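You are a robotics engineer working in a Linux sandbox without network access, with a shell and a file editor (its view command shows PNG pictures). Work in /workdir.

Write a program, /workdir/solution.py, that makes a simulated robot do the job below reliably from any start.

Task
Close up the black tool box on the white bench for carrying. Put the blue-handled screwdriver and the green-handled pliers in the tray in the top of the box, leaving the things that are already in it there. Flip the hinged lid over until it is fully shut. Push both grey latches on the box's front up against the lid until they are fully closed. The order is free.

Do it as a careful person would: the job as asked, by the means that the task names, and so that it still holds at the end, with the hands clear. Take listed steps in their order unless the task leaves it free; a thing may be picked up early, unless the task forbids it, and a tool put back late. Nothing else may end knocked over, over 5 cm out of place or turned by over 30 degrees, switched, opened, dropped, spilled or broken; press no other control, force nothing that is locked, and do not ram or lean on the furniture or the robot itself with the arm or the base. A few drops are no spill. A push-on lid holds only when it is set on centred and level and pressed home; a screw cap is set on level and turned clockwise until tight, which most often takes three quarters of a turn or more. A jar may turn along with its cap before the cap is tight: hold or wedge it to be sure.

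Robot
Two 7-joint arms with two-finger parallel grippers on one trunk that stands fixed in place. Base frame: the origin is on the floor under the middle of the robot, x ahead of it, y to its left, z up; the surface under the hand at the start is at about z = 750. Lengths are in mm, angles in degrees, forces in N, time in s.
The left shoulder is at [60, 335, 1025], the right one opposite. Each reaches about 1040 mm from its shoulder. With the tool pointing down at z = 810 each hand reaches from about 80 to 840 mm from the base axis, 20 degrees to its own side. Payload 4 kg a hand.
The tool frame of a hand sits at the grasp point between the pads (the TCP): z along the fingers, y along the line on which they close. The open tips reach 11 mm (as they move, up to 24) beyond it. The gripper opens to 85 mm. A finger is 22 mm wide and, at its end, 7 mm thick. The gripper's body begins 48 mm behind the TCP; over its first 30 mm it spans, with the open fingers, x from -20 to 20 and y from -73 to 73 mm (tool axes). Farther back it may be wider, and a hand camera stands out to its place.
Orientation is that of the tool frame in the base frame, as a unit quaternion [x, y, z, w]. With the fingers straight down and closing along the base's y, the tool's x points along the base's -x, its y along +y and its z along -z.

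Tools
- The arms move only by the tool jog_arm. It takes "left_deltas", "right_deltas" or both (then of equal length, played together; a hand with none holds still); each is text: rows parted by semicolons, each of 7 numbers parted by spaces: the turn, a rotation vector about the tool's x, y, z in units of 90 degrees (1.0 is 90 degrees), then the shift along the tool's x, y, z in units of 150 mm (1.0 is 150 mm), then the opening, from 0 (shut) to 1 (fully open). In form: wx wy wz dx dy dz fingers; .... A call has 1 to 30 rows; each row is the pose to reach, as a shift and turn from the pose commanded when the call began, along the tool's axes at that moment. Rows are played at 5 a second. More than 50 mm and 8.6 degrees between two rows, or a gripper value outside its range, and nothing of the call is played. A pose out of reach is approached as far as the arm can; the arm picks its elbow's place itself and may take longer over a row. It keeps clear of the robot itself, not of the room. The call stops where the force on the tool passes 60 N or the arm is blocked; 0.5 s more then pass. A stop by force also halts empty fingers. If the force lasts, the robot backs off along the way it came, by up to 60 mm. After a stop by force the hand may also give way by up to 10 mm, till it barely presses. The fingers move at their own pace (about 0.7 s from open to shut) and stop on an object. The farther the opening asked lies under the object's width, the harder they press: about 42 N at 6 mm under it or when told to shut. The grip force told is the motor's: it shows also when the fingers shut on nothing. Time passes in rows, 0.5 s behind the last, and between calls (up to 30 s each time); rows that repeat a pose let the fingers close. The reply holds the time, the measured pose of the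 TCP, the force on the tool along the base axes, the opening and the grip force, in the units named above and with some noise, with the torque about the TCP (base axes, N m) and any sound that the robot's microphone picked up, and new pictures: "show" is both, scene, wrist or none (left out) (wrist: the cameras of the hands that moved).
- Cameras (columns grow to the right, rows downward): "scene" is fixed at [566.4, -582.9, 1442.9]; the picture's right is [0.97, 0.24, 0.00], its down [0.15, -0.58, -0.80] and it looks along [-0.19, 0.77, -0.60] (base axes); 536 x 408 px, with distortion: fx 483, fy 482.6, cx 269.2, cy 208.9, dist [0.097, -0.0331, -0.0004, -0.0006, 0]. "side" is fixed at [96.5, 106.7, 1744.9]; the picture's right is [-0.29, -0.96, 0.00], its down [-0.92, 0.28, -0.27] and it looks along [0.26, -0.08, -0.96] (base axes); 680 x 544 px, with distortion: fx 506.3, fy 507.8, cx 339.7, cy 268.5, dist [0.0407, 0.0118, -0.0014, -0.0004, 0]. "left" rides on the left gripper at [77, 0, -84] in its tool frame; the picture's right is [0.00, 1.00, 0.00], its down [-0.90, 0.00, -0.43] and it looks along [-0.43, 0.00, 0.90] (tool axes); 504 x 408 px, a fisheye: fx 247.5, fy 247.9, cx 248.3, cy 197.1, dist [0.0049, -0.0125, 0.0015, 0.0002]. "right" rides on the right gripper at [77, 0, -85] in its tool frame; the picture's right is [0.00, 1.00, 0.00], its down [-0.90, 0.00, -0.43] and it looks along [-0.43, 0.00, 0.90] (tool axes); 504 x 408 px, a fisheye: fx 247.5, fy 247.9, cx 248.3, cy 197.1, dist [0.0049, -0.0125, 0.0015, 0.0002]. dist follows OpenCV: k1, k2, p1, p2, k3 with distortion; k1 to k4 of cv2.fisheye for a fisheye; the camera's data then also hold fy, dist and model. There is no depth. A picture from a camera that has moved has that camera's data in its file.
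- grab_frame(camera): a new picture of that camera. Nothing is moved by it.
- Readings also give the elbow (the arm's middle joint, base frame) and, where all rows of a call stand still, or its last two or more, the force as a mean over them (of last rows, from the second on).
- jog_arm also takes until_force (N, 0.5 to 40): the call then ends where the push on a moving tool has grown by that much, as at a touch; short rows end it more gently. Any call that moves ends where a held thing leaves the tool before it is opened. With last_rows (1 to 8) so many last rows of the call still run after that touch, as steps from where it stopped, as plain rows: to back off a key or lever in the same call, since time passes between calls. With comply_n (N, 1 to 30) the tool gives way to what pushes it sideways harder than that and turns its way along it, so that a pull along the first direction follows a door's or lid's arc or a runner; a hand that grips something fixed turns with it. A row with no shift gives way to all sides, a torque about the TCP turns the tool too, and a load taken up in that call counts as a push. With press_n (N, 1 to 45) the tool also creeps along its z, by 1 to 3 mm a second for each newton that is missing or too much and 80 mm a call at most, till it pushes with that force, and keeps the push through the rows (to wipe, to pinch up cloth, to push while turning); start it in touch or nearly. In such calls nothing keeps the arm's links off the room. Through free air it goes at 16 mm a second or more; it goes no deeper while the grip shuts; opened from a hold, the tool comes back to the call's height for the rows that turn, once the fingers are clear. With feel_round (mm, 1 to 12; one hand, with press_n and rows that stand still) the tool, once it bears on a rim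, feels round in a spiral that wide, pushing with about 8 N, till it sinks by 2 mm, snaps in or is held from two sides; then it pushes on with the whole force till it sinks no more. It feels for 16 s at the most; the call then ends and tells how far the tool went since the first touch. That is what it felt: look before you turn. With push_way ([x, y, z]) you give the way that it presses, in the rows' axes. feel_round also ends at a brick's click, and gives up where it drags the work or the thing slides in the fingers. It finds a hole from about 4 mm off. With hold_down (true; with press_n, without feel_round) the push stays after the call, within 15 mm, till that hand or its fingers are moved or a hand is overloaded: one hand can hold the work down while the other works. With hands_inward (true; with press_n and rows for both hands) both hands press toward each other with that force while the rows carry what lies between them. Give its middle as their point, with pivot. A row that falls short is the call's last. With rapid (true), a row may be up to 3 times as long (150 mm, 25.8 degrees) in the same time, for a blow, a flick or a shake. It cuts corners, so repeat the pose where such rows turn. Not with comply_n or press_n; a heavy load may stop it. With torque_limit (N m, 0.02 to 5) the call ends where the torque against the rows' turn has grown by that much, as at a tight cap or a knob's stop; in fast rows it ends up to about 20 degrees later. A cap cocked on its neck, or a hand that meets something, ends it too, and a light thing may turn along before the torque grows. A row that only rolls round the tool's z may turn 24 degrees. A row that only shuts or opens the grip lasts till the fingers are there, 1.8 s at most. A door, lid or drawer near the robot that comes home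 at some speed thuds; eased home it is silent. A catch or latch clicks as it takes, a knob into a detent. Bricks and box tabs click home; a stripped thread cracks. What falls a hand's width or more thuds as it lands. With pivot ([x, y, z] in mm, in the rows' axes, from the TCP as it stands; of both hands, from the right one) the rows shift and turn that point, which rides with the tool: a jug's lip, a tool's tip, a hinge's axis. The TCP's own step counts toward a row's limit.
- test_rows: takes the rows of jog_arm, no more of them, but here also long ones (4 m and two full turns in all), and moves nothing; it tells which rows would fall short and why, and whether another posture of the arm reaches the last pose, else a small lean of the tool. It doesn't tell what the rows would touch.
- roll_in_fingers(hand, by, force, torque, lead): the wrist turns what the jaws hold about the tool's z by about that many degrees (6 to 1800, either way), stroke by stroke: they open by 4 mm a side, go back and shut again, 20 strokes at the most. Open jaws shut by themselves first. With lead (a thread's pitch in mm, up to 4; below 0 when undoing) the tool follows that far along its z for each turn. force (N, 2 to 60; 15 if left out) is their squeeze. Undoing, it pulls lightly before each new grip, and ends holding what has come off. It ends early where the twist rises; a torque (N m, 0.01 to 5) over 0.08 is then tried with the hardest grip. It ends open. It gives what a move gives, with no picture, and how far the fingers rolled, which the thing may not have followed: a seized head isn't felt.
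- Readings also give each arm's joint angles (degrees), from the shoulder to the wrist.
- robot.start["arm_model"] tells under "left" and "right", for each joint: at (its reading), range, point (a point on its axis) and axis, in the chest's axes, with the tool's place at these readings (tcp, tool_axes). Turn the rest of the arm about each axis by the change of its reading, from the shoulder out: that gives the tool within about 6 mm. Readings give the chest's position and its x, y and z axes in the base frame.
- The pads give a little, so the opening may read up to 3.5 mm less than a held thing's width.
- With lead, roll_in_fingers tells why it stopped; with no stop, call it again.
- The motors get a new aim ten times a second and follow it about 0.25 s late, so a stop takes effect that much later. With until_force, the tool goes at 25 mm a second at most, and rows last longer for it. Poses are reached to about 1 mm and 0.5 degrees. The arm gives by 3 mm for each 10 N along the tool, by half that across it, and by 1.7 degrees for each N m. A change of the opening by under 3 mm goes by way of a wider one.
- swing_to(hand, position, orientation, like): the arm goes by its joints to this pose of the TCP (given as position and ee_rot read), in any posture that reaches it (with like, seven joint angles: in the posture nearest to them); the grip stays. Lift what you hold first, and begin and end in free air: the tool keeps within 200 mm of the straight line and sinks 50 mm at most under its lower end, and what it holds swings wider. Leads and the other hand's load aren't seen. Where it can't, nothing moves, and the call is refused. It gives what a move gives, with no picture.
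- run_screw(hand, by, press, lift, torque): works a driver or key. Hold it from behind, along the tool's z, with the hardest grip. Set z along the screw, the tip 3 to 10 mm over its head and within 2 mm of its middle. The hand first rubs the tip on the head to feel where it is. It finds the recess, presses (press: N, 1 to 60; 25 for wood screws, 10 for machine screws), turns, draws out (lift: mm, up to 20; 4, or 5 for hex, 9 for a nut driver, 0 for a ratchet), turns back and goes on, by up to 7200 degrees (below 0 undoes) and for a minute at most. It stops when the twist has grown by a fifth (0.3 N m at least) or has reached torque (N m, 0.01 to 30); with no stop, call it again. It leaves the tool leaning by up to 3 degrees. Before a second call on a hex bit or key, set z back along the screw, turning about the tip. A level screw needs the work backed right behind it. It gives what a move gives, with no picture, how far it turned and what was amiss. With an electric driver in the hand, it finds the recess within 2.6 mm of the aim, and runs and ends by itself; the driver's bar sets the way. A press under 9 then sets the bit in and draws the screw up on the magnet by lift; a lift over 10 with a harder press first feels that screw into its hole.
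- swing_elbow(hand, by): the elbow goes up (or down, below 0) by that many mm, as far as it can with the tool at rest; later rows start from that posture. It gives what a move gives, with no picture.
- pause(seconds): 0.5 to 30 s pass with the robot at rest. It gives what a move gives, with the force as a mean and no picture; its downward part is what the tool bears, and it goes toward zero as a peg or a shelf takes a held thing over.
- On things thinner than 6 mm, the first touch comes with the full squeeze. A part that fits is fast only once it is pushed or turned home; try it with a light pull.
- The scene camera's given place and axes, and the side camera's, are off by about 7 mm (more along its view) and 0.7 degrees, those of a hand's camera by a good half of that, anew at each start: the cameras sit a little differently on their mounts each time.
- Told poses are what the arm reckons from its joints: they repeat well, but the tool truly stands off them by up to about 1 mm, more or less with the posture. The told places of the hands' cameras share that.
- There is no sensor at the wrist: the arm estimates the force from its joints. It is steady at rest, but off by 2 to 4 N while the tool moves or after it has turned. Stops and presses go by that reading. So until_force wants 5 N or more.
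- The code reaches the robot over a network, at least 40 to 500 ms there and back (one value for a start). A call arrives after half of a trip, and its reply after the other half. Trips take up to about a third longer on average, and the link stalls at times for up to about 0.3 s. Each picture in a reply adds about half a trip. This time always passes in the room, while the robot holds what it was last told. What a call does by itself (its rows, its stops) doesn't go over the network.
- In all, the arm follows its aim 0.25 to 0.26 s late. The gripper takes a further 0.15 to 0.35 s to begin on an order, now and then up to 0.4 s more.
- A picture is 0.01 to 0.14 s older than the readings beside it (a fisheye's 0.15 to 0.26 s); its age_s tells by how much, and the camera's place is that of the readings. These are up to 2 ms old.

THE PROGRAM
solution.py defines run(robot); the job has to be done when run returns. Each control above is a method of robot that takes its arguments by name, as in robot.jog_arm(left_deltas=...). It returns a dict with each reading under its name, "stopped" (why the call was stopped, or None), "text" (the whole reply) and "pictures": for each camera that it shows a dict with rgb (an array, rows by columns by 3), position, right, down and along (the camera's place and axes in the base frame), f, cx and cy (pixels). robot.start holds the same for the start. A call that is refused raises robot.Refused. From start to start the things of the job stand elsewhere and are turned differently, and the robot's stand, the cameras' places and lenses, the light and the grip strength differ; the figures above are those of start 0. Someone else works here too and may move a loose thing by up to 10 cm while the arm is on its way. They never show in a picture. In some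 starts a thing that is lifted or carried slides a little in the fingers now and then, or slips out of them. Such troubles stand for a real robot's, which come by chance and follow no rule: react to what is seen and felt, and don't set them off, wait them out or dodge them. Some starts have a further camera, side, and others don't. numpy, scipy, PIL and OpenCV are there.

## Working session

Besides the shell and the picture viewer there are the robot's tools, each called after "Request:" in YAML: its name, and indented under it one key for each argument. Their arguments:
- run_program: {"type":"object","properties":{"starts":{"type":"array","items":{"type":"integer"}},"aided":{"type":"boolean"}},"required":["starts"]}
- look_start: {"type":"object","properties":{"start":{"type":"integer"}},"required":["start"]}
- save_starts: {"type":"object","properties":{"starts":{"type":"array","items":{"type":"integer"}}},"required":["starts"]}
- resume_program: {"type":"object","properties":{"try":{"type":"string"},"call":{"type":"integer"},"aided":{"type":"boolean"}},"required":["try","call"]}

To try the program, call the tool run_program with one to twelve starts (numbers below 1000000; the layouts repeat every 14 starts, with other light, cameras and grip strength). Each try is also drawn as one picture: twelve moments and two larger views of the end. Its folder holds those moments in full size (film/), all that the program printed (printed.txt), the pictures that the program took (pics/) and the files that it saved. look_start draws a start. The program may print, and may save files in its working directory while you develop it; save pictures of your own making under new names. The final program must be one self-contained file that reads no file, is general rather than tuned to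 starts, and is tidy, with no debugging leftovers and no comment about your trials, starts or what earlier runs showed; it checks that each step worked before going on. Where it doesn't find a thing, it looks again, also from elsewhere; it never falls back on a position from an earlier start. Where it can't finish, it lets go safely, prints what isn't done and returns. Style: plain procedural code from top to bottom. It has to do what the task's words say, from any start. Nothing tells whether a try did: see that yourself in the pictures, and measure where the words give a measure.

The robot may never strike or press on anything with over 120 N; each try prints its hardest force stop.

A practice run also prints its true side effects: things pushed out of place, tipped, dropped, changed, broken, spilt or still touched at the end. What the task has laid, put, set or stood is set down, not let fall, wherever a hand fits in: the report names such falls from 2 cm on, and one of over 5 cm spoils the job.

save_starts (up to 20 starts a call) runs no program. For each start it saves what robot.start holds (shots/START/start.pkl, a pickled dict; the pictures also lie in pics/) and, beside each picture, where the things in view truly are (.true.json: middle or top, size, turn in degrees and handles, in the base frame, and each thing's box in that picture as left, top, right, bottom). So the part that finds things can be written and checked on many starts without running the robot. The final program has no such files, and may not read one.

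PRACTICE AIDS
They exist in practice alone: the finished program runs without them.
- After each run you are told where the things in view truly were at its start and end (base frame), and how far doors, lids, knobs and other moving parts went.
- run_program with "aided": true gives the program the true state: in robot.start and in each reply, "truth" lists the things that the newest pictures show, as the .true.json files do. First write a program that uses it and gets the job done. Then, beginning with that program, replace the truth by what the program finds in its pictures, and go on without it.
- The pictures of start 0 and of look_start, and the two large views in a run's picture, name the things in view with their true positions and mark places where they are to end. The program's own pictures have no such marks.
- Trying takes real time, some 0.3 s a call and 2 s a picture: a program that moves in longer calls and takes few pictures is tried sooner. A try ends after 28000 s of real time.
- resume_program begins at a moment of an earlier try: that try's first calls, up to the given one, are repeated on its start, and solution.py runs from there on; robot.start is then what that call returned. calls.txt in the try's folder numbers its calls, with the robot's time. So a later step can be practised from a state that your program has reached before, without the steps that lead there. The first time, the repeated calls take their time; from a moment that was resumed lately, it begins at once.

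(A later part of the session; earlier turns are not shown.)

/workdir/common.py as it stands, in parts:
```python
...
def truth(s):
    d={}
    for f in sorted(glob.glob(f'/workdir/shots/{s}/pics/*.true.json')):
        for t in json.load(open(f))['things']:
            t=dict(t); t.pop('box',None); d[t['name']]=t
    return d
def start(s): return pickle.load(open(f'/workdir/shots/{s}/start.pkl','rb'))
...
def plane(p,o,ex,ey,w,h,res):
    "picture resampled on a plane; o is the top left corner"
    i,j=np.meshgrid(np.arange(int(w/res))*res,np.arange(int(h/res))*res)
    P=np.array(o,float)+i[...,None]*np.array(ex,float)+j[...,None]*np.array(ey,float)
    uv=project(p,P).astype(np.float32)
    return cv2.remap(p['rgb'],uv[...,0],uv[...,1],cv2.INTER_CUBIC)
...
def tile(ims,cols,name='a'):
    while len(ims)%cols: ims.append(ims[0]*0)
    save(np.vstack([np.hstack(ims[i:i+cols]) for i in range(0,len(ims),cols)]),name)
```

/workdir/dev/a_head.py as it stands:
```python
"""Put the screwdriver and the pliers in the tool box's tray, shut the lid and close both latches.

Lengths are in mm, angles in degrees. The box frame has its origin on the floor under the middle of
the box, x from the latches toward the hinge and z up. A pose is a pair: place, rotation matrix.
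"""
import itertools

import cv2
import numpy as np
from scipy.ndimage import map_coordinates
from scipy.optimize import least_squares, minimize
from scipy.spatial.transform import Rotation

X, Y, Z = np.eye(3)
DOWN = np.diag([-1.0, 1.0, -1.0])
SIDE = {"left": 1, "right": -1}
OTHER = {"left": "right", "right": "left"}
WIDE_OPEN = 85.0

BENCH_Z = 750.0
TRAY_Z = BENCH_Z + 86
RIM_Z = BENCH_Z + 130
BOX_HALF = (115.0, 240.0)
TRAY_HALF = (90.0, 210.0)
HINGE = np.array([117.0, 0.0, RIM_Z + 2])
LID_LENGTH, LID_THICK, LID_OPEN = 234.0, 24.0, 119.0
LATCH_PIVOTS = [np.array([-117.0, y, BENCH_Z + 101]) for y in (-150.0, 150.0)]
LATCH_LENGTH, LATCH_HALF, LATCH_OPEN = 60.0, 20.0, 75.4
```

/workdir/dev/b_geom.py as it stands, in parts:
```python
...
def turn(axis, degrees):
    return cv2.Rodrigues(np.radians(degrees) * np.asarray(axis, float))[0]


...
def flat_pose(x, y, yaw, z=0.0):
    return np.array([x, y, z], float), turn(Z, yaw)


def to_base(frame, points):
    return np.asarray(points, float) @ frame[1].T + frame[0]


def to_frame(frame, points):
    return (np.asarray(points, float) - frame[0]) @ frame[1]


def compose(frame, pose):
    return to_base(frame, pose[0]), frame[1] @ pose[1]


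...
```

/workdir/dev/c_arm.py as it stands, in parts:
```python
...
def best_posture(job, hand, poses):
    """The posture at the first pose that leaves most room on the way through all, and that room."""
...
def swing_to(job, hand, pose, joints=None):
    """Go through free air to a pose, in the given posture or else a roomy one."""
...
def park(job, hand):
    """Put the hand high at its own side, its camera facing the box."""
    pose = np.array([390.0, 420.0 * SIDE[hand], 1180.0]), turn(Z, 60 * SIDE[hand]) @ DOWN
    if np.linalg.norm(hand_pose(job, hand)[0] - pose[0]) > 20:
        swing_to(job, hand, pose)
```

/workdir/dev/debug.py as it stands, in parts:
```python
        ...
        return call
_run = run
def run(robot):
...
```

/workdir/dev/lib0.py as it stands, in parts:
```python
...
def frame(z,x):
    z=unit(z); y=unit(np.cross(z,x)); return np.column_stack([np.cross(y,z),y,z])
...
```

```bash
cd /workdir && python3 -c "
from common import *
ims=[]
for s in range(40):
    st=start(s); t=truth(s); out=[]
    col=[]
    for n,c,pts in (('green pliers','right',[(-70,21),(-60,22),(-50,23),(-70,-21),(-60,-22),(-50,-23)]),('blue screwdriver','left',[(-60,0),(-45,0),(-30,0)])):
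        p=st['pictures'][c]
        o=t[n]; a=np.radians(o['yaw']); ex=np.array([np.cos(a),np.sin(a),0]); ey=np.array([np.sin(a),-np.cos(a),0])
        im=plane(p,np.array(o['centre'])-100*ex-45*ey,ex,ey,200,90,1.0); col.append(im)
        f=im.reshape(-1,3).astype(float)
        k=(f[:,1]-f[:,0])/(f[:,1]+f[:,0]+30) if n[0]=='g' else (f[:,2]-f[:,1])/(f[:,1]+f[:,2]+30)
        i=np.argsort(-k)[:1000]
        out.append((np.median(f[i],0).astype(int).tolist(),round(np.median(k[i]),2).item(),np.median(f,0).astype(int).tolist(),round(np.median(k),2).item()))
    ims.append(np.vstack(col))
    if s%3==0: print(s,list(st['pictures'])[3:],st['pictures']['left']['f'],out)
tile(ims,8)
print([s for s in range(40) if 'side' not in start(s)['pictures']], set((start(s)['pictures']['left']['f'],start(s)['pictures']['scene']['f']) for s in range(40)))
"
```

```text
0 ['side'] 247.5 [([123, 158, 123], 0.11, [212, 192, 162], -0.04), ([152, 141, 163], 0.06, [214, 191, 159], -0.09)]
3 ['side'] 247.5 [([101, 135, 104], 0.12, [173, 158, 132], -0.05), ([84, 77, 90], 0.07, [163, 144, 113], -0.1)]
6 ['side'] 247.5 [([114, 161, 128], 0.15, [212, 199, 173], -0.03), ([111, 111, 140], 0.1, [182, 174, 153], -0.06)]
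9 ['side'] 247.5 [([150, 190, 149], 0.11, [242, 221, 188], -0.03), ([199, 188, 224], 0.07, [254, 253, 231], -0.03)]
12 ['side'] 247.5 [([89, 135, 106], 0.17, [173, 171, 146], -0.01), ([108, 101, 123], 0.08, [177, 160, 137], -0.08)]
15 ['side'] 247.5 [([78, 116, 94], 0.16, [137, 134, 117], -0.02), ([92, 89, 116], 0.11, [169, 159, 143], -0.05)]
18 ['side'] 247.5 [([189, 242, 210], 0.11, [254, 255, 254], 0.0), ([159, 152, 177], 0.03, [252, 248, 231], -0.03)]
21 ['side'] 247.5 [([110, 152, 109], 0.13, [236, 223, 187], -0.02), ([191, 176, 203], 0.06, [254, 254, 232], -0.03)]
24 ['side'] 247.5 [([96, 137, 104], 0.14, [209, 200, 169], -0.03), ([154, 148, 176], 0.08, [254, 252, 216], -0.06)]
27 ['side'] 247.5 [([119, 162, 127], 0.13, [206, 208, 178], -0.02), ([176, 163, 189], 0.06, [254, 247, 207], -0.07)]
30 ['side'] 247.5 [([100, 137, 104], 0.13, [184, 179, 149], -0.04), ([133, 123, 141], 0.06, [219, 197, 157], -0.11)]
33 ['side'] 247.5 [([77, 112, 82], 0.16, [152, 140, 112], -0.04), ([97, 96, 116], 0.08, [173, 164, 136], -0.09)]
36 ['side'] 247.5 [([92, 134, 96], 0.15, [172, 158, 124], -0.04), ([102, 98, 118], 0.08, [194, 179, 146], -0.09)]
39 ['side'] 247.5 [([162, 210, 159], 0.11, [253, 240, 199], -0.01), ([192, 178, 209], 0.06, [254, 254, 236], -0.02)]
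[] {(247.5, 424.4), (247.5, 418.5), (247.5, 543.4), (247.5, 427.5), (247.5, 540.2), (247.5, 387.5), (247.5, 411.4), (247.5, 475.4), (247.5, 397.2), (247.5, 414.6), (247.5, 478.1), (247.5, 545.7), (247.5, 412.8), (247.5, 453.9), (247.5, 473.8), (247.5, 424.7), (247.5, 494.3), (247.5, 474.5), (247.5, 474.0), (247.5, 483.0), (247.5, 483.1), (247.5, 498.0), (247.5, 417.7), (247.5, 411.8), (247.5, 446.0)}
```

View /workdir/pics/a.png

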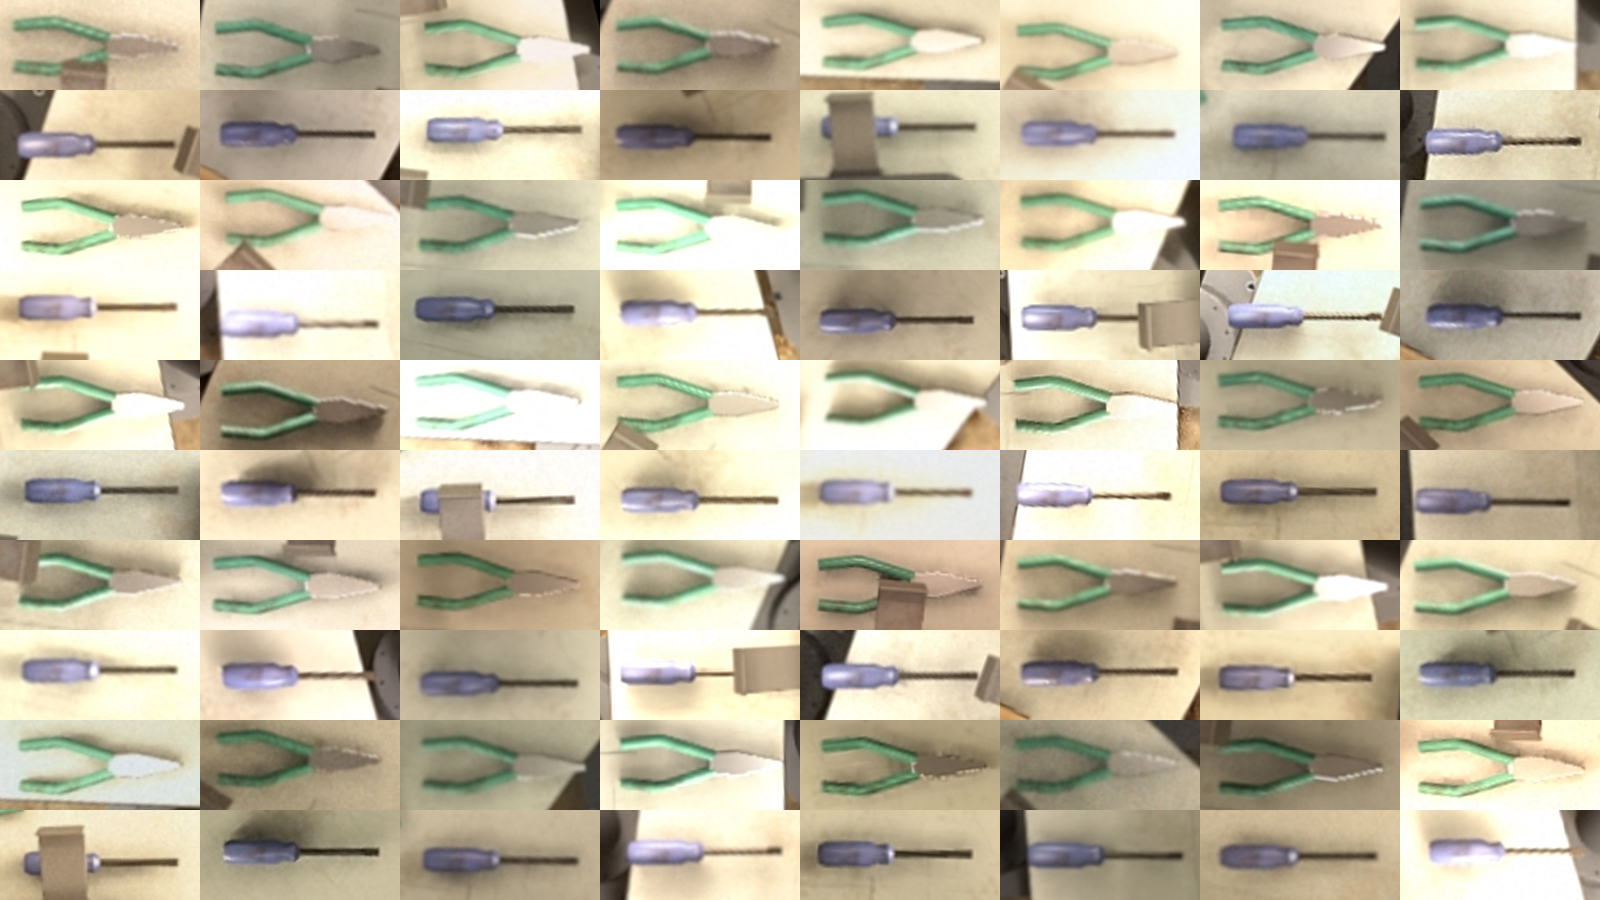

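```bash
cd /workdir && cat > dev/d_see.py <<'E'
# ---------------------------------------------------------------- pictures

def make_view(job, hand, picture):
    """A hand camera's picture as brightness and handle tints, with the camera's pose."""
    red, green, blue = cv2.split(cv2.GaussianBlur(picture["rgb"].astype(np.float32), (0, 0), 0.7))
    told = np.array(picture["position"]), np.column_stack([picture[axis] for axis in ("right", "down", "along")])
    return {"hand": hand, "lens": picture, "told": told, "eye": remounted(told, job["mount"][hand]),
            "light": np.log((red + green + blue) / 3 + 30),
            "pliers": (green - red) / (green + red + 30),
            "screwdriver": (blue - green) / (blue + green + 30)}


def remounted(eye, mount):
    return compose(eye, (mount[:3], turn(mount[3:], 1)))


def take_view(job, hand):
    job["reply"] = job["robot"].pause(seconds=0.5)
    return make_view(job, hand, job["robot"].grab_frame(camera=hand)["pictures"][hand])


def project(view, points, eye=None):
    """Columns and rows at which the points show."""
    lens = view["lens"]
    x, y, z = np.moveaxis(to_frame(eye or view["eye"], points), -1, 0)
    k = lens.get("dist", np.zeros(5))
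    off_axis = np.hypot(x, y) + 1e-9
    angle = np.minimum(np.arctan2(off_axis, z), 1.5)
    if lens.get("model") == "fisheye":
        radius = angle * np.polyval([k[3], k[2], k[1], k[0], 1], angle ** 2)
    else:
        radius = np.tan(angle) * np.polyval([k[4], k[1], k[0], 1], np.tan(angle) ** 2)
    return np.stack([lens["cx"] + lens["f"] * radius * x / off_axis,
                     lens["cy"] + lens.get("fy", lens["f"]) * radius * y / off_axis], -1)


def sample(view, layer, points):
    """A layer's values where the points show; NaN outside the picture."""
    pixels = project(view, points)
    values = map_coordinates(view[layer], [pixels[..., 1], pixels[..., 0]], order=1, cval=np.nan)
    lens = view["lens"]
    return np.where(np.linalg.norm(pixels - [lens["cx"], lens["cy"]], axis=-1) < lens["f"], values, np.nan)


def level_grid(xs, ys, z):
    return np.stack([*np.meshgrid(xs, ys, indexing="ij"), np.full((len(xs), len(ys)), z)], -1)


def look_from(job, hand, spots):
    """Views from camera spots, each given as x, y, height over the bench and heading in the box frame."""
    views = []
    for x, y, height, heading in spots:
        rot = turn(Z, heading * SIDE[hand]) @ DOWN
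        pose = compose(job["box"], (np.array([x, y, BENCH_Z + height]) - rot @ CAMERA_AT, rot))
        if travel(job, hand, pose):
            views.append(take_view(job, hand))
    return views


# ---------------------------------------------------------------- finding the box

def box_outline(eye, shut):
    """Points of the box's outline against the bench as seen from eye, and their outward directions.

    All is in the box frame; eye may be an array of places.
    """
    front = [(-BOX_HALF[0], y, 0) for y in np.r_[-205:-189:15, -90:91:15, 190:206:15]]
    ends = [(x, side * BOX_HALF[1], 0) for side in (-1, 1) for x in range(-75, 76, 15)]
    edge = np.array(front + ends, float)
    outward = np.array([-X] * len(front) + [Y * np.sign(y) for _, y, _ in ends])
    profile = np.array(BOX_PROFILE + (LID_PROFILE if shut else []))
    beyond = ((eye[..., None, :] - edge) * outward).sum(-1)
    slopes = (profile[:, 0] - beyond[..., None]) / (eye[..., 2, None, None] - profile[:, 1])
    widest = profile[slopes.argmax(-1)]
    return edge + outward * widest[..., :1] + Z * widest[..., 1:], outward


def search_box(views, shut):
    """The rough pose at which the box's outline is dark within and bright without, or None."""
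    places = level_grid(np.arange(400, 780, 12), np.arange(-300, 300, 12), 0).reshape(-1, 3)
    best, best_score = None, 0.15
    for yaw in range(-28, 29, 4):
        rot = turn(Z, yaw)
        steps = []
        for view in views:
            points, outward = box_outline((view["eye"][0] - places) @ rot, shut)
            outer, inner = (sample(view, "light", (points + gap * outward)[:, ::2] @ rot.T + places[:, None])
                            for gap in (10, -10))
            steps.append(np.clip(outer - inner, -0.6, 0.6))
        scores = np.nan_to_num(np.hstack(steps)).mean(1)
        if scores.max() > best_score:
            best, best_score = (places[scores.argmax()], rot), scores.max()
    return best


def outline_marks(view, box, shut, reach):
    """Where the outline shows near its expected place: model points, directions and found pixels."""
    points, outward = box_outline(to_frame(box, view["eye"][0]), shut)
    offsets = np.arange(-reach - 2, reach + 2.1, 0.5)
    light = np.exp(sample(view, "light", to_base(box, points[:, None] + offsets[:, None] * outward[:, None])))
    rise = np.nan_to_num((light[:, 8:] - light[:, :-8]) / light.max(1, keepdims=True))
    weight = np.maximum(rise - 0.8 * rise.max(1, keepdims=True), 1e-9)
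    found = weight @ offsets[4:-4] / weight.sum(1)
    clear = rise.max(1) > 0.12
    pixels = project(view, to_base(box, points + found[:, None] * outward))
    return points[clear], outward[clear], pixels[clear]


def outline_misses(change, box, views, marks):
    """Pixels between the outline and its marks, for a box moved by change[:3] and a mount of change[3:]."""
    moved = compose(box, flat_pose(*change[:3]))
    mount = change[3:]
    misses = []
    for view, (points, outward, pixels) in zip(views, marks):
        eye = remounted(view["told"], mount) if len(mount) else None
        shown = project(view, to_base(moved, points), eye)
        along = project(view, to_base(moved, points + np.cross(Z, outward)), eye) - shown
        gap = pixels - shown
        misses.append((gap[:, 0] * along[:, 1] - gap[:, 1] * along[:, 0]) / np.linalg.norm(along, axis=1))
    return np.concatenate(misses + [change / FIT_SPREAD[:len(change)]])


def fit_box(views, box, shut, with_mount=False):
    """Refine the box's pose, and the camera's mount if asked. None if the outline isn't there."""
    mount = np.zeros(6 if with_mount else 0)
    for reach in (16, 8, 4):
        marks = [outline_marks(view, box, shut, reach) for view in views]
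        fit = least_squares(outline_misses, np.r_[0, 0, 0, mount], loss="soft_l1", f_scale=0.7,
                            args=(box, views, marks))
        box, mount = compose(box, flat_pose(*fit.x[:3])), fit.x[3:]
        if with_mount:
            for view in views:
                view["eye"] = remounted(view["told"], mount)
    on_outline = (np.abs(fit.fun[:-len(fit.x)]) < 2).sum()
    return (box, mount) if on_outline >= 14 * len(views) else None


# ---------------------------------------------------------------- finding the tools

def handle_depth(kind, x, y):
    """How far points of a tool's own plane lie inside its coloured handle."""
    parts = TOOLS[kind]["handle"]
    return (parts[:, 3] - np.hypot(x[..., None] - parts[:, 0], y[..., None] - parts[:, 1])).max(-1)


def handle_template(kind, x, y):
    """Weights that give the mean of the handle less the mean of its surroundings."""
    depth = handle_depth(kind, x, y)
    inside = np.clip(depth / 2 + 0.5, 0, 1)
    around = (depth > -12) * (1 - inside)
    return inside / inside.sum() - around / around.sum()


def hidden(job, view, points):
    """Which points of the bench the box or a latch hides in a view (box frame)."""
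    eye = to_frame(job["box"], view["eye"][0])
    rim, latch = (points + (eye - points) * (z - points[..., 2:]) / (eye[2] - points[..., 2:])
                  for z in (RIM_Z, LATCH_PIVOTS[0][2] + 8))
    by_box = (np.abs(rim[..., :2]) < BOX_HALF).all(-1) | (np.abs(points[..., :2]) + 15 < BOX_HALF).all(-1)
    by_latch = ((np.abs(np.abs(latch[..., 1]) - LATCH_PIVOTS[1][1]) < LATCH_HALF + 3)
                & (np.abs(latch[..., 0] - LATCH_PIVOTS[1][0]) < LATCH_LENGTH + 4))
    return (by_box | by_latch) & (points[..., 2] < TRAY_Z)


def merged(job, views, layer, points):
    """A layer's mean over the views that show the points (box frame); NaN where none does."""
    values = np.array([np.where(hidden(job, view, points), np.nan, sample(view, layer, to_base(job["box"], points)))
                       for view in views])
    count = np.isfinite(values).sum(0)
    return np.where(count > 0, np.nansum(values, 0) / np.maximum(count, 1), np.nan)


def shaft_darkness(job, views, lie):
    """How much darker the screwdriver's shaft would be than both its sides."""
    strip = level_grid(np.arange(6, 72, 3), [-8, 0, 8], TOOLS["screwdriver"]["height"])
    left, middle, right = merged(job, views, "light", to_base(lie, strip)).T
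    return np.nan_to_num(np.clip(np.minimum(left, right) - middle, -0.2, 1)).mean()


def match_tool(job, views, kind, xs, ys, floor):
    """The tool's best fitting pose on a level patch (box frame) and its likeness, from 0 to 1."""
    tint = merged(job, views, kind, level_grid(xs, ys, floor + TOOLS[kind]["height"]))
    if np.isnan(tint).all():
        return None, 0.0
    ground = np.nanmedian(tint)
    tint = np.nan_to_num(np.clip(tint - max(ground, -0.04), 0, 0.12)).astype(np.float32)
    patch = level_grid(np.arange(-62, 63, GRID), np.arange(-62, 63, GRID), 0)
    middle = TOOLS[kind]["handle"][:, 0].mean()
    peaks = []
    for yaw in range(0, 360, 10):
        x, y, _ = np.moveaxis(patch @ turn(Z, yaw), -1, 0)
        weights = handle_template(kind, x + middle, y)
        scores = cv2.filter2D(tint, -1, weights, borderType=cv2.BORDER_CONSTANT)
        row, column = np.unravel_index(scores.argmax(), scores.shape)
        peaks.append((scores.max(), xs[row], ys[column], yaw))
    weights = handle_template(kind, patch[..., 0] + middle, patch[..., 1])
    patch, weights = patch[weights != 0], weights[weights != 0]

    def lie_of(guess):
        return compose(flat_pose(*guess, floor), flat_pose(-middle, 0, 0))

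    def tints_of(guess):
        x, y, _ = to_base(flat_pose(*guess), patch).T
        return map_coordinates(tint, [(x - xs[0]) / GRID, (y - ys[0]) / GRID], order=1)

    def misfit(guess):
        shaft = shaft_darkness(job, views, lie_of(guess)) if kind == "screwdriver" else 0
        return -weights @ tints_of(guess) - 0.05 * shaft

    guesses = [np.array(max(peaks)[1:], float) + [0, 0, flip] for flip in (0, 180)]
    simplex = np.vstack([np.zeros(3), np.diag([3.0, 3.0, 6.0])])
    best = min((minimize(misfit, guess, method="Nelder-Mead",
                         options={"initial_simplex": guess + simplex, "xatol": 0.2}) for guess in guesses),
               key=lambda fit: fit.fun).x
    tints = tints_of(best)
    return lie_of(best), (weights * tints).mean() / weights.std() / np.hypot(tints.std(), 0.01)


def find_tool(job, views, kind):
    """Where the tool lies, on the bench or in the tray (box frame), or None."""
    bench = np.arange(-480, 120, GRID), np.arange(-500, 500, GRID), BENCH_Z
    tray = np.arange(-100, 101, GRID), np.arange(-220, 221, GRID), TRAY_Z
    lie, likeness = max((match_tool(job, views, kind, *patch) for patch in (bench, tray)), key=lambda fit: fit[1])
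    return lie if likeness > 0.55 else None


E
python3 - <<'E'
p='/workdir/dev/a_head.py'
s=open(p).read().rstrip('\n')+'''
# Edges that run round the box and the shut lid: how far each stands out beyond BOX_HALF, and its height.
BOX_PROFILE = [(-15.0, BENCH_Z + 4), (0.0, RIM_Z - 3)]
LID_PROFILE = [(2.0, HINGE[2]), (2.0, HINGE[2] + LID_THICK)]

CAMERA_AT = np.array([77.0, 0.0, -84.5])
GRID = 2.0
# How far a fit may stray: the box's x, y and yaw, then a camera's shift and turn on its mount.
FIT_SPREAD = np.array([100, 100, 30, 4, 4, 5, 0.4, 0.4, 0.4])


def beads(*corners):
    """Balls (x, y, z, radius) strung densely along straight lines."""
    return np.vstack([np.linspace(a, b, int(np.linalg.norm(np.subtract(a, b)) / 4) + 2)
                      for a, b in zip(corners, corners[1:])])


def both_sides(balls):
    return np.vstack([balls, balls * [1, -1, 1, 1]])


# A tool's frame lies under its middle on what it rests on, x toward its tip.
TOOLS = {
    "pliers": {
        "height": 7.0,
        "handle": both_sides(beads((-77, 20.5, 7, 5.5), (-43, 23.5, 7, 5.5), (8, 8, 7, 5.5))),
        "steel": both_sides(beads((14, 7, 7, 5), (32, 8, 7, 5), (78, 0, 7, 3))),
    },
    "screwdriver": {
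        "height": 12.5,
        "handle": beads((-71, 0, 12.5, 7), (-65, 0, 12.5, 12.5), (-26, 0, 12.5, 12.5), (-9, 0, 12.5, 9)),
        "steel": beads((0, 0, 12.5, 3), (74, 0, 12.5, 3.5)),
    },
}


'''
open(p,'w').write(s)
p='/workdir/dev/c_arm.py'
s=open(p).read().rstrip('\n')+'''


def travel(job, hand, pose, joints=None):
    """Bring a hand to a high pose over the work, with the other one out of the way."""
    park(job, OTHER[hand])
    return swing_to(job, hand, pose, joints)


'''
open(p,'w').write(s)
E
cat > dev/t2.py <<'E'
def run(robot):
    job={'robot':robot,'reply':robot.start,'opening':{'left':85,'right':85},'mount':{h:np.zeros(6) for h in SIDE}}
    views=[make_view(job,h,robot.start['pictures'][h]) for h in SIDE]
    job['box']=search_box(views,False)
    print(job['box'][0])
    for h in ('left','right'):
        s=SIDE[h]
        look_from(job,h,[(-40,110*s,430,180),(-60,-110*s,340,160),(-130,0,330,0),(-220,-130*s,440,0),(-220,130*s,440,0)])
E
cat dev/a_head.py dev/b_geom.py dev/c_arm.py dev/d_see.py dev/t2.py dev/debug.py > solution.py
cat > dev/off2.py <<'E'
import sys,time; sys.path.insert(0,'/workdir')
import common as C
from solution import *
np.set_printoptions(precision=1,suppress=True)
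yaw=lambda p: np.degrees(np.arctan2(p[1][1,0],p[1][0,0]))
for s in range(40):
    st=C.start(s); job={'mount':{h:np.zeros(6) for h in SIDE}}; T=C.truth(s)
    p=T['tool box lid']['pivot']; tb=flat_pose(p[0]-117,p[1],0)
    views=[make_view(job,h,st['pictures'][h]) for h in SIDE]
    t=time.time(); b=search_box(views,False); t1=time.time()-t
    f=fit_box(views,b,False); job['box']=f[0] if f else b
    out=[]
    for k,n in (('pliers','green pliers'),('screwdriver','blue screwdriver')):
        lie,l=match_tool(job,views,k,np.arange(-480,120,GRID),np.arange(-500,500,GRID),BENCH_Z)
        _,l2=match_tool(job,views,k,np.arange(-100, 101, GRID), np.arange(-220, 221, GRID), TRAY_Z)
        w=compose(job['box'],lie)
        out+= [(w[0]-T[n]['centre'])[:2],round((yaw(w)-T[n]['yaw']+180)%360-180),'%.2f %.2f |'%(l,l2)]
    print(s,(b[0]-tb[0])[:2],round(yaw(b)),f and (f[0][0]-tb[0])[:2],f and round(yaw(f[0]),1),*out,'%.1f %.1f'%(t1,time.time()-t))
E
python3 dev/off2.py
```

```text
0 [ 30. -13.] 0 [40.5 -6.7] -0.1 [-0.1 -8.7] 0 0.89 0.19 | [-1.6 -5.4] -1 0.87 -0.00 | 0.4 1.7
1 [ 8. -4.] -4 [6.6 0.5] -0.2 [-0.  -0.1] 0 0.77 0.23 | [3.1 0.3] 0 0.95 0.36 | 0.4 1.6
2 [6. 3.] 0 [11.7  2.3] -0.8 [-6.   3.1] 0 0.88 0.27 | [-4.4  3.9] 0 0.93 0.13 | 0.4 1.6
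3 [2. 8.] 0 [ 4.3 -0.4] -0.4 [-1.8  8.8] 5 0.67 0.14 | [0.5 4.4] 1 0.90 0.01 | 0.4 1.7
4 [ 5. -4.] 0 [3.9 0.6] 0.7 [ 3.1 -2.3] 7 0.61 0.24 | [-3.3 -1.2] 5 0.86 0.04 | 0.4 1.6
5 [14. -4.] 4 [7.5 0.3] 0.1 [4.3 3. ] 0 0.90 0.32 | [6.  0.8] 1 0.92 0.18 | 0.4 1.6
6 [8. 8.] 0 [3.9 0.1] 0.2 [-2.7  0.3] 2 0.75 0.24 | [-2.   3.5] 0 0.94 0.32 | 0.4 1.6
7 [36. -6.] 0 [37.7 -3.8] -0.2 [ 2.  -3.1] 0 0.87 0.27 | [ 3.7 -5.1] -1 0.94 0.12 | 0.4 1.6
8 [30. -4.] 4 [31.8  0.5] 0.6 [-4.9 -8.3] 0 0.84 0.16 | [-6.4 -3.7] 0 0.89 0.00 | 0.4 1.6
9 [18.  1.] 0 [20.4 -3.3] 0.2 [-7.8 -2.5] 1 0.85 0.22 | [-8.  -0.6] 3 0.75 0.18 | 0.4 1.6
10 [41. -4.] 0 [42.7 -3. ] 0.2 [-4.5 -3.4] 1 0.83 0.33 | [-2.  -4.1] 0 0.93 0.26 | 0.4 1.6
11 [6. 3.] 0 [11.9 -1.6] -0.5 [-0.1 -0.4] 0 0.90 0.28 | [ 1.1 -1.4] 1 0.88 0.02 | 0.4 1.6
12 [ 5. -6.] 0 [ 2.2 -5.2] -0.1 [-1.1 13.5] 0 0.69 0.24 | [ 2.6 -2. ] 7 0.86 0.28 | 0.4 1.5
13 [18. -1.] 0 [23.1 -3.9] 0.1 [-2.4 -3.3] 0 0.87 0.35 | [-3.8 -3.3] -2 0.92 0.00 | 0.4 1.6
14 [30. -1.] 0 [36.8 -0.6] 0.0 [0.5 3.3] 0 0.86 0.31 | [ 0.4 -0.3] -1 0.88 0.22 | 0.4 1.7
15 [8. 8.] 0 [ 9.1 -0.5] -0.3 [-1.2  3. ] 0 0.82 0.21 | [-0.7  0.6] 1 0.92 0.33 | 0.4 1.9
16 [18.  3.] 0 [21.3 -1.1] -0.8 [-3.8 -0. ] 2 0.81 0.23 | [-3.6 -0.5] 0 0.92 0.24 | 0.6 1.9
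17 [62. -4.] 0 [63.8 -0.6] 0.0 [ 3.9 -1.7] 0 0.83 0.07 | [5.5 1.6] 2 0.90 -0.00 | 0.4 1.7
18 [18. -4.] 0 [22.3 -1.9] -0.5 [ 5.5 -3.1] 1 0.90 0.28 | [ 5.3 -1.5] 0 0.72 0.43 | 0.4 1.7
19 [50. -4.] 0 [44.8 -4.3] -0.0 [-2.6  0.2] 0 0.89 0.35 | [-0.7  1.9] 1 0.91 0.00 | 0.4 1.7
20 [43. -4.] -4 [42.8 -7.2] 0.2 [-2.6 -8.1] 0 0.77 0.26 | [-2.3 -5.6] 0 0.89 -0.01 | 0.4 1.8
21 [36. -6.] 4 [45.1 -1.6] -0.1 [-0.4 -1.2] 0 0.87 0.18 | [-0.5 -0.9] -1 0.80 0.00 | 0.4 1.7
22 [ 7. -4.] 0 [12.2 -0.2] 0.9 [-0.3 -1. ] 0 0.83 0.22 | [-0.1 -0.9] 0 0.89 -0.00 | 0.4 1.7
23 [ 30. -11.] 0 [39.5 -5.9] -0.2 [-6.3 -3.1] 0 0.83 0.15 | [-6.7 -3.1] -1 0.90 0.00 | 0.4 1.7
24 [41. -4.] 4 [51.8 -3.8] 0.1 [-2.8 -2.2] 0 0.77 0.19 | [-2.1 -2.4] 0 0.92 0.16 | 0.4 1.6
25 [30.  3.] 0 [26.5 -0.8] -0.9 [-0.3  2.5] -2 0.89 0.21 | [2.1 2.7] 1 0.93 0.39 | 0.4 1.8
26 [ 5. -6.] 0 [ 2.2 -4. ] 0.6 [-3.   1.3] -2 0.78 0.16 | [-0.6  6.8] -4 0.78 0.00 | 0.4 1.8
27 [18. -1.] 0 [19.5 -4.4] -2.1 [-1.2 -5.7] 5 0.69 0.30 | [-3.3  1.3] 4 0.80 0.00 | 0.4 2.1
28 [18. -1.] 0 [14.1 -0.2] 0.3 [-0.1  1.6] 0 0.87 0.17 | [-3.  -1.1] -1 0.94 0.24 | 0.5 1.7
29 [ 8. -4.] 0 [13.   1.8] -0.8 [ 1.7 -0.5] 0 0.80 0.10 | [-0.1 -3.1] 1 0.89 0.00 | 0.4 1.6
30 [18.  3.] 0 [12.3 -1.2] 2.1 [-0.9  0.3] 0 0.87 0.18 | [ 0.9 -3.4] -1 0.83 0.00 | 0.4 1.6
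31 [25. -4.] 4 [36.9 -1.8] 0.2 [-0.1  0.8] 1 0.86 0.29 | [ 0.2 -0.3] 1 0.80 0.00 | 0.4 1.6
32 [ 6. -4.] 0 [ 8.6 -0.2] -0.3 [ 7.  -0.8] 3 0.73 0.23 | [ -2.9 -80.3] -178 0.85 -0.00 | 0.4 1.6
33 [38. -4.] 4 [46.3 -4.8] 0.9 [-1.4 -4.9] 1 0.76 0.25 | [ 0.6 -2.6] 1 0.89 0.01 | 0.4 1.7
34 [43. -4.] 0 [47.3 -2. ] 0.5 [-0.9 -0.6] 0 0.89 0.29 | [ 1.7 -0.1] 0 0.91 0.03 | 0.4 1.7
35 [48.  6.] 0 [47.4 -0.3] 0.5 [ 0.6 -0.6] 2 0.75 0.25 | [-0.8 -0.9] -1 0.90 0.21 | 0.4 1.7
36 [55. -4.] 0 [59.4 -5.2] 0.3 [-1.7 -4.9] 0 0.89 0.17 | [-1.8 -3.9] 0 0.91 0.00 | 0.4 1.7
37 [30.  1.] 4 [36.1 -2.1] 0.1 [ 3.7 -0.6] 1 0.79 0.24 | [ 1.6 -1.4] -1 0.94 0.17 | 0.4 1.7
38 [ 5. -4.] 0 [ 6.5 -0.2] -0.1 [-0.5  1.4] 0 0.86 0.15 | [0.1 1.5] 0 0.91 0.00 | 0.4 1.7
39 [18.  3.] 0 [17.6 -3.6] -0.1 [-5.5 -1.9] -1 0.85 0.28 | [-2.8 -1.2] 1 0.85 0.01 | 0.4 1.6
```

```bash
cd /workdir && cat > dev/off3.py <<'E'
import sys,time; sys.path.insert(0,'/workdir')
import common as C
from solution import *
ims=[]
for s in (17,0):
    st=C.start(s); job={'mount':{h:np.zeros(6) for h in SIDE}}; T=C.truth(s)
    p=T['tool box lid']['pivot']; tb=flat_pose(p[0]-117,p[1],0)
    views=[make_view(job,h,st['pictures'][h]) for h in SIDE]
    b=search_box(views,False)
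    for v in views:
        im=cv2.resize(v['lens']['rgb'],None,fx=3,fy=3,interpolation=cv2.INTER_CUBIC)
        for bx,c in ((tb,(0,255,0)),(b,(255,0,0))):
            P,o=box_outline(to_frame(bx,v['eye'][0]),False)
            for u in project(v,to_base(bx,P)): cv2.circle(im,(int(u[0]*3+1.5),int(u[1]*3+1.5)),2,c,-1)
        x0=0 if v['hand']=='left' else 540
        ims.append(im[420:900,x0:x0+960])
C.tile(ims,2)
E
python3 dev/off3.py
```

```text
(no output)
```

View /workdir/pics/a.png

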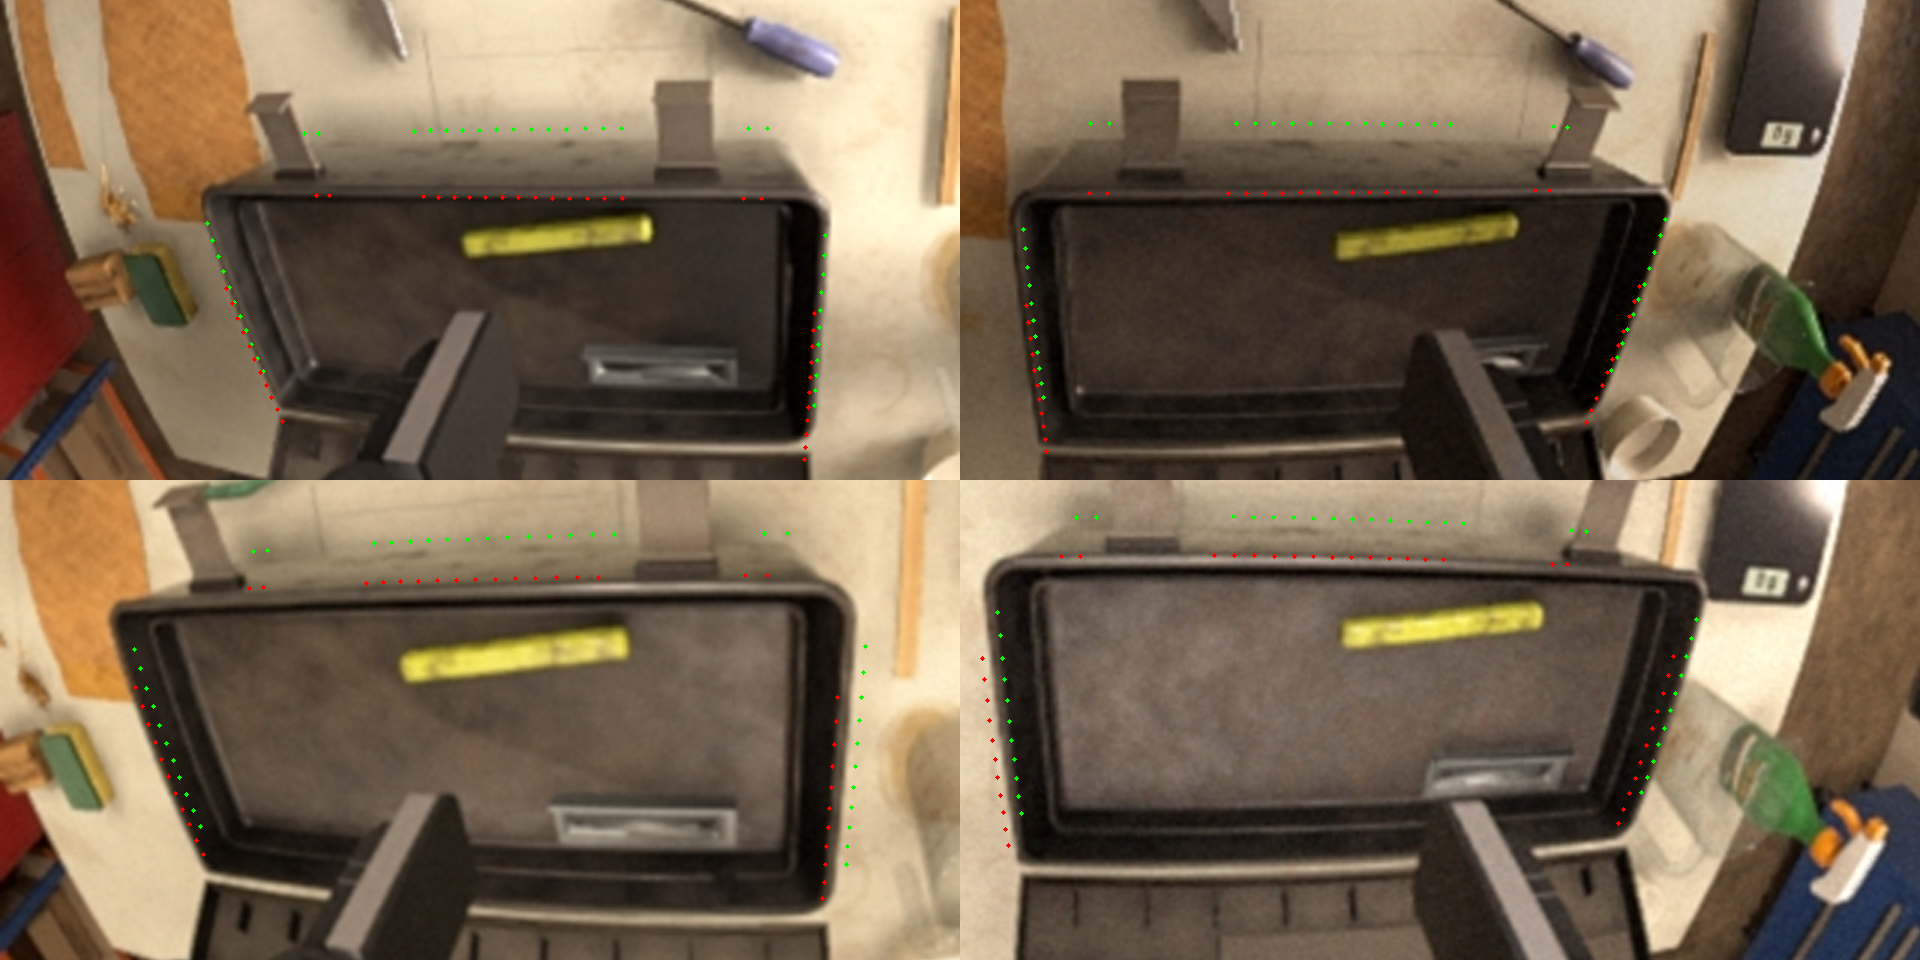

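```bash
cd /workdir && cat > dev/ed.py <<'E'
import re
def sub(f,a,b,n=1):
    p='/workdir/dev/'+f; s=open(p).read(); assert s.count(a)>=1,(f,a); assert n==0 or s.count(a)==n,(f,a,s.count(a)); open(p,'w').write(s.replace(a,b))
def func(f,name,new):
    p='/workdir/dev/'+f; s=open(p).read()
    m=re.search(r'^def '+name+r'\(.*?(\n\n\n|\Z)',s,re.S|re.M); assert m,name
    open(p,'w').write(s[:m.start()]+(new.strip('\n')+'\n\n\n' if new.strip() else '')+s[m.end():])
E
cd dev && python3 - <<'E'
from ed import *
func('d_see.py','box_outline','''
def box_outline(shut):
    """Points on the front and end edges of the rim, or of the shut lid, and their outward directions."""
    (depth, width), z = (LID_HALF, HINGE[2] + LID_THICK) if shut else (BOX_HALF, RIM_Z - 3)
    front = [(-depth, y, z) for y in np.r_[-205:-189:15, -90:91:15, 190:206:15]]
    ends = [(x, side * width, z) for side in (-1, 1) for x in range(-75, 76, 15)]
    return np.array(front + ends), np.array([-X] * len(front) + [Y * np.sign(y) for _, y, _ in ends])
''')
func('d_see.py','search_box','''
def search_box(views, shut):
    """The rough pose at which the box's outline is dark within and bright without, or None."""
    places = level_grid(np.arange(400, 780, 10), np.arange(-300, 300, 10), 0).reshape(-1, 1, 3)
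    points, outward = box_outline(shut)
    best, best_score = None, 0.15
    for yaw in range(-27, 28, 3):
        rot = turn(Z, yaw)
        outer, inner = (places + (points + gap * outward)[::2] @ rot.T for gap in (8, -12))
        steps = np.hstack([sample(view, "light", outer) - sample(view, "light", inner) for view in views])
        scores = np.nan_to_num(np.tanh(steps)).mean(1)
        if scores.max() > best_score:
            best, best_score = (places[scores.argmax(), 0], rot), scores.max()
    return best
''')
sub('d_see.py','box_outline(to_frame(box, view["eye"][0]), shut)','box_outline(shut)')
sub('d_see.py','''    clear = rise.max(1) > 0.12
''','''    against_bench = ((to_frame(box, view["eye"][0]) - points) * outward).sum(1) < 15
    clear = against_bench & (rise.max(1) > 0.12)
''')
sub('a_head.py','''# Edges that run round the box and the shut lid: how far each stands out beyond BOX_HALF, and its height.
BOX_PROFILE = [(-15.0, BENCH_Z + 4), (0.0, RIM_Z - 3)]
LID_PROFILE = [(2.0, HINGE[2]), (2.0, HINGE[2] + LID_THICK)]
''','')
sub('a_head.py','TRAY_HALF =','LID_HALF = (117.0, 242.0)\nTRAY_HALF =')
sub('t2.py','[(-40,110*s,430,180),(-60,-110*s,340,160),(-130,0,330,0),(-220,-130*s,440,0),(-220,130*s,440,0)]','[(-20,110*s,440,160),(-40,-80*s,340,160),(-110,0,380,0),(-230,-130*s,430,0),(-230,130*s,430,0)]')
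E
cd ..; cat dev/a_head.py dev/b_geom.py dev/c_arm.py dev/d_see.py dev/t2.py dev/debug.py > solution.py
cat > dev/off1.py <<'E'
import sys,time; sys.path.insert(0,'/workdir')
import common as C
from solution import *
import types
np.set_printoptions(precision=0,suppress=True)
yaw=lambda p: np.degrees(np.arctan2(p[1][1,0],p[1][0,0]))
E=[]
for s in range(40):
    st=C.start(s); job={'robot':types.SimpleNamespace(start=st),'mount':{h:np.zeros(6) for h in SIDE}}
    p=C.truth(s)['tool box lid']['pivot']; box=flat_pose(p[0]-117,p[1],0)
    b=search_box([make_view(job,h,st['pictures'][h]) for h in SIDE],False); E.append([*(b[0]-box[0])[:2],yaw(b)])
    if s in (0,4,10):
      for hand in SIDE:
        k=SIDE[hand]
        for x,y,height,heading in [(-20,110*k,440,160),(-40,-80*k,340,160),(-110,0,380,0),(-230,-130*k,430,0),(-230,130*k,430,0)]:
            rot = turn(Z, heading * SIDE[hand]) @ DOWN
            pose = compose(box, (np.array([x, y, BENCH_Z + height]) - rot @ CAMERA_AT, rot))
            q,r=best_posture(job,hand,[pose])
            if r<15: print(s,hand,pose[0],q,r)
print(np.min(E,0),np.max(E,0))
E
python3 dev/off1.py
```

```text
0 right [ 385.  215. 1096.] None -inf
10 left [ 446. -150. 1096.] [ 55.  49.  22.  21. -18. 110. 133.] 6.396336767976123
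[-39. -10.  -3.] [12.  7.  0.]
```

```bash
cd /workdir && cat > dev/t2.py <<'E'
def run(robot):
    job={'robot':robot,'reply':robot.start,'opening':{'left':85,'right':85},'mount':{h:np.zeros(6) for h in SIDE}}
    views=[make_view(job,h,robot.start['pictures'][h]) for h in SIDE]
    job['box']=search_box(views,False)
    for h in ('left','right'):
        s=SIDE[h]
        v=look_from(job,h,[(-20,90*s,440,170)])
        job['box']=search_box(v,False)
        look_from(job,h,[(-40,-60*s,340,170),(-110,0,380,0),(-230,-130*s,430,0),(-230,130*s,430,0)])
E
sed 's/^_run = run/import builtins\n_log=open("log.txt","w")\ndef print(*a): builtins.print(*a,file=_log,flush=True)\n_run = run/' -i dev/debug.py
cat dev/a_head.py dev/b_geom.py dev/c_arm.py dev/d_see.py dev/t2.py dev/debug.py > solution.py
```

```text
(no output)
```

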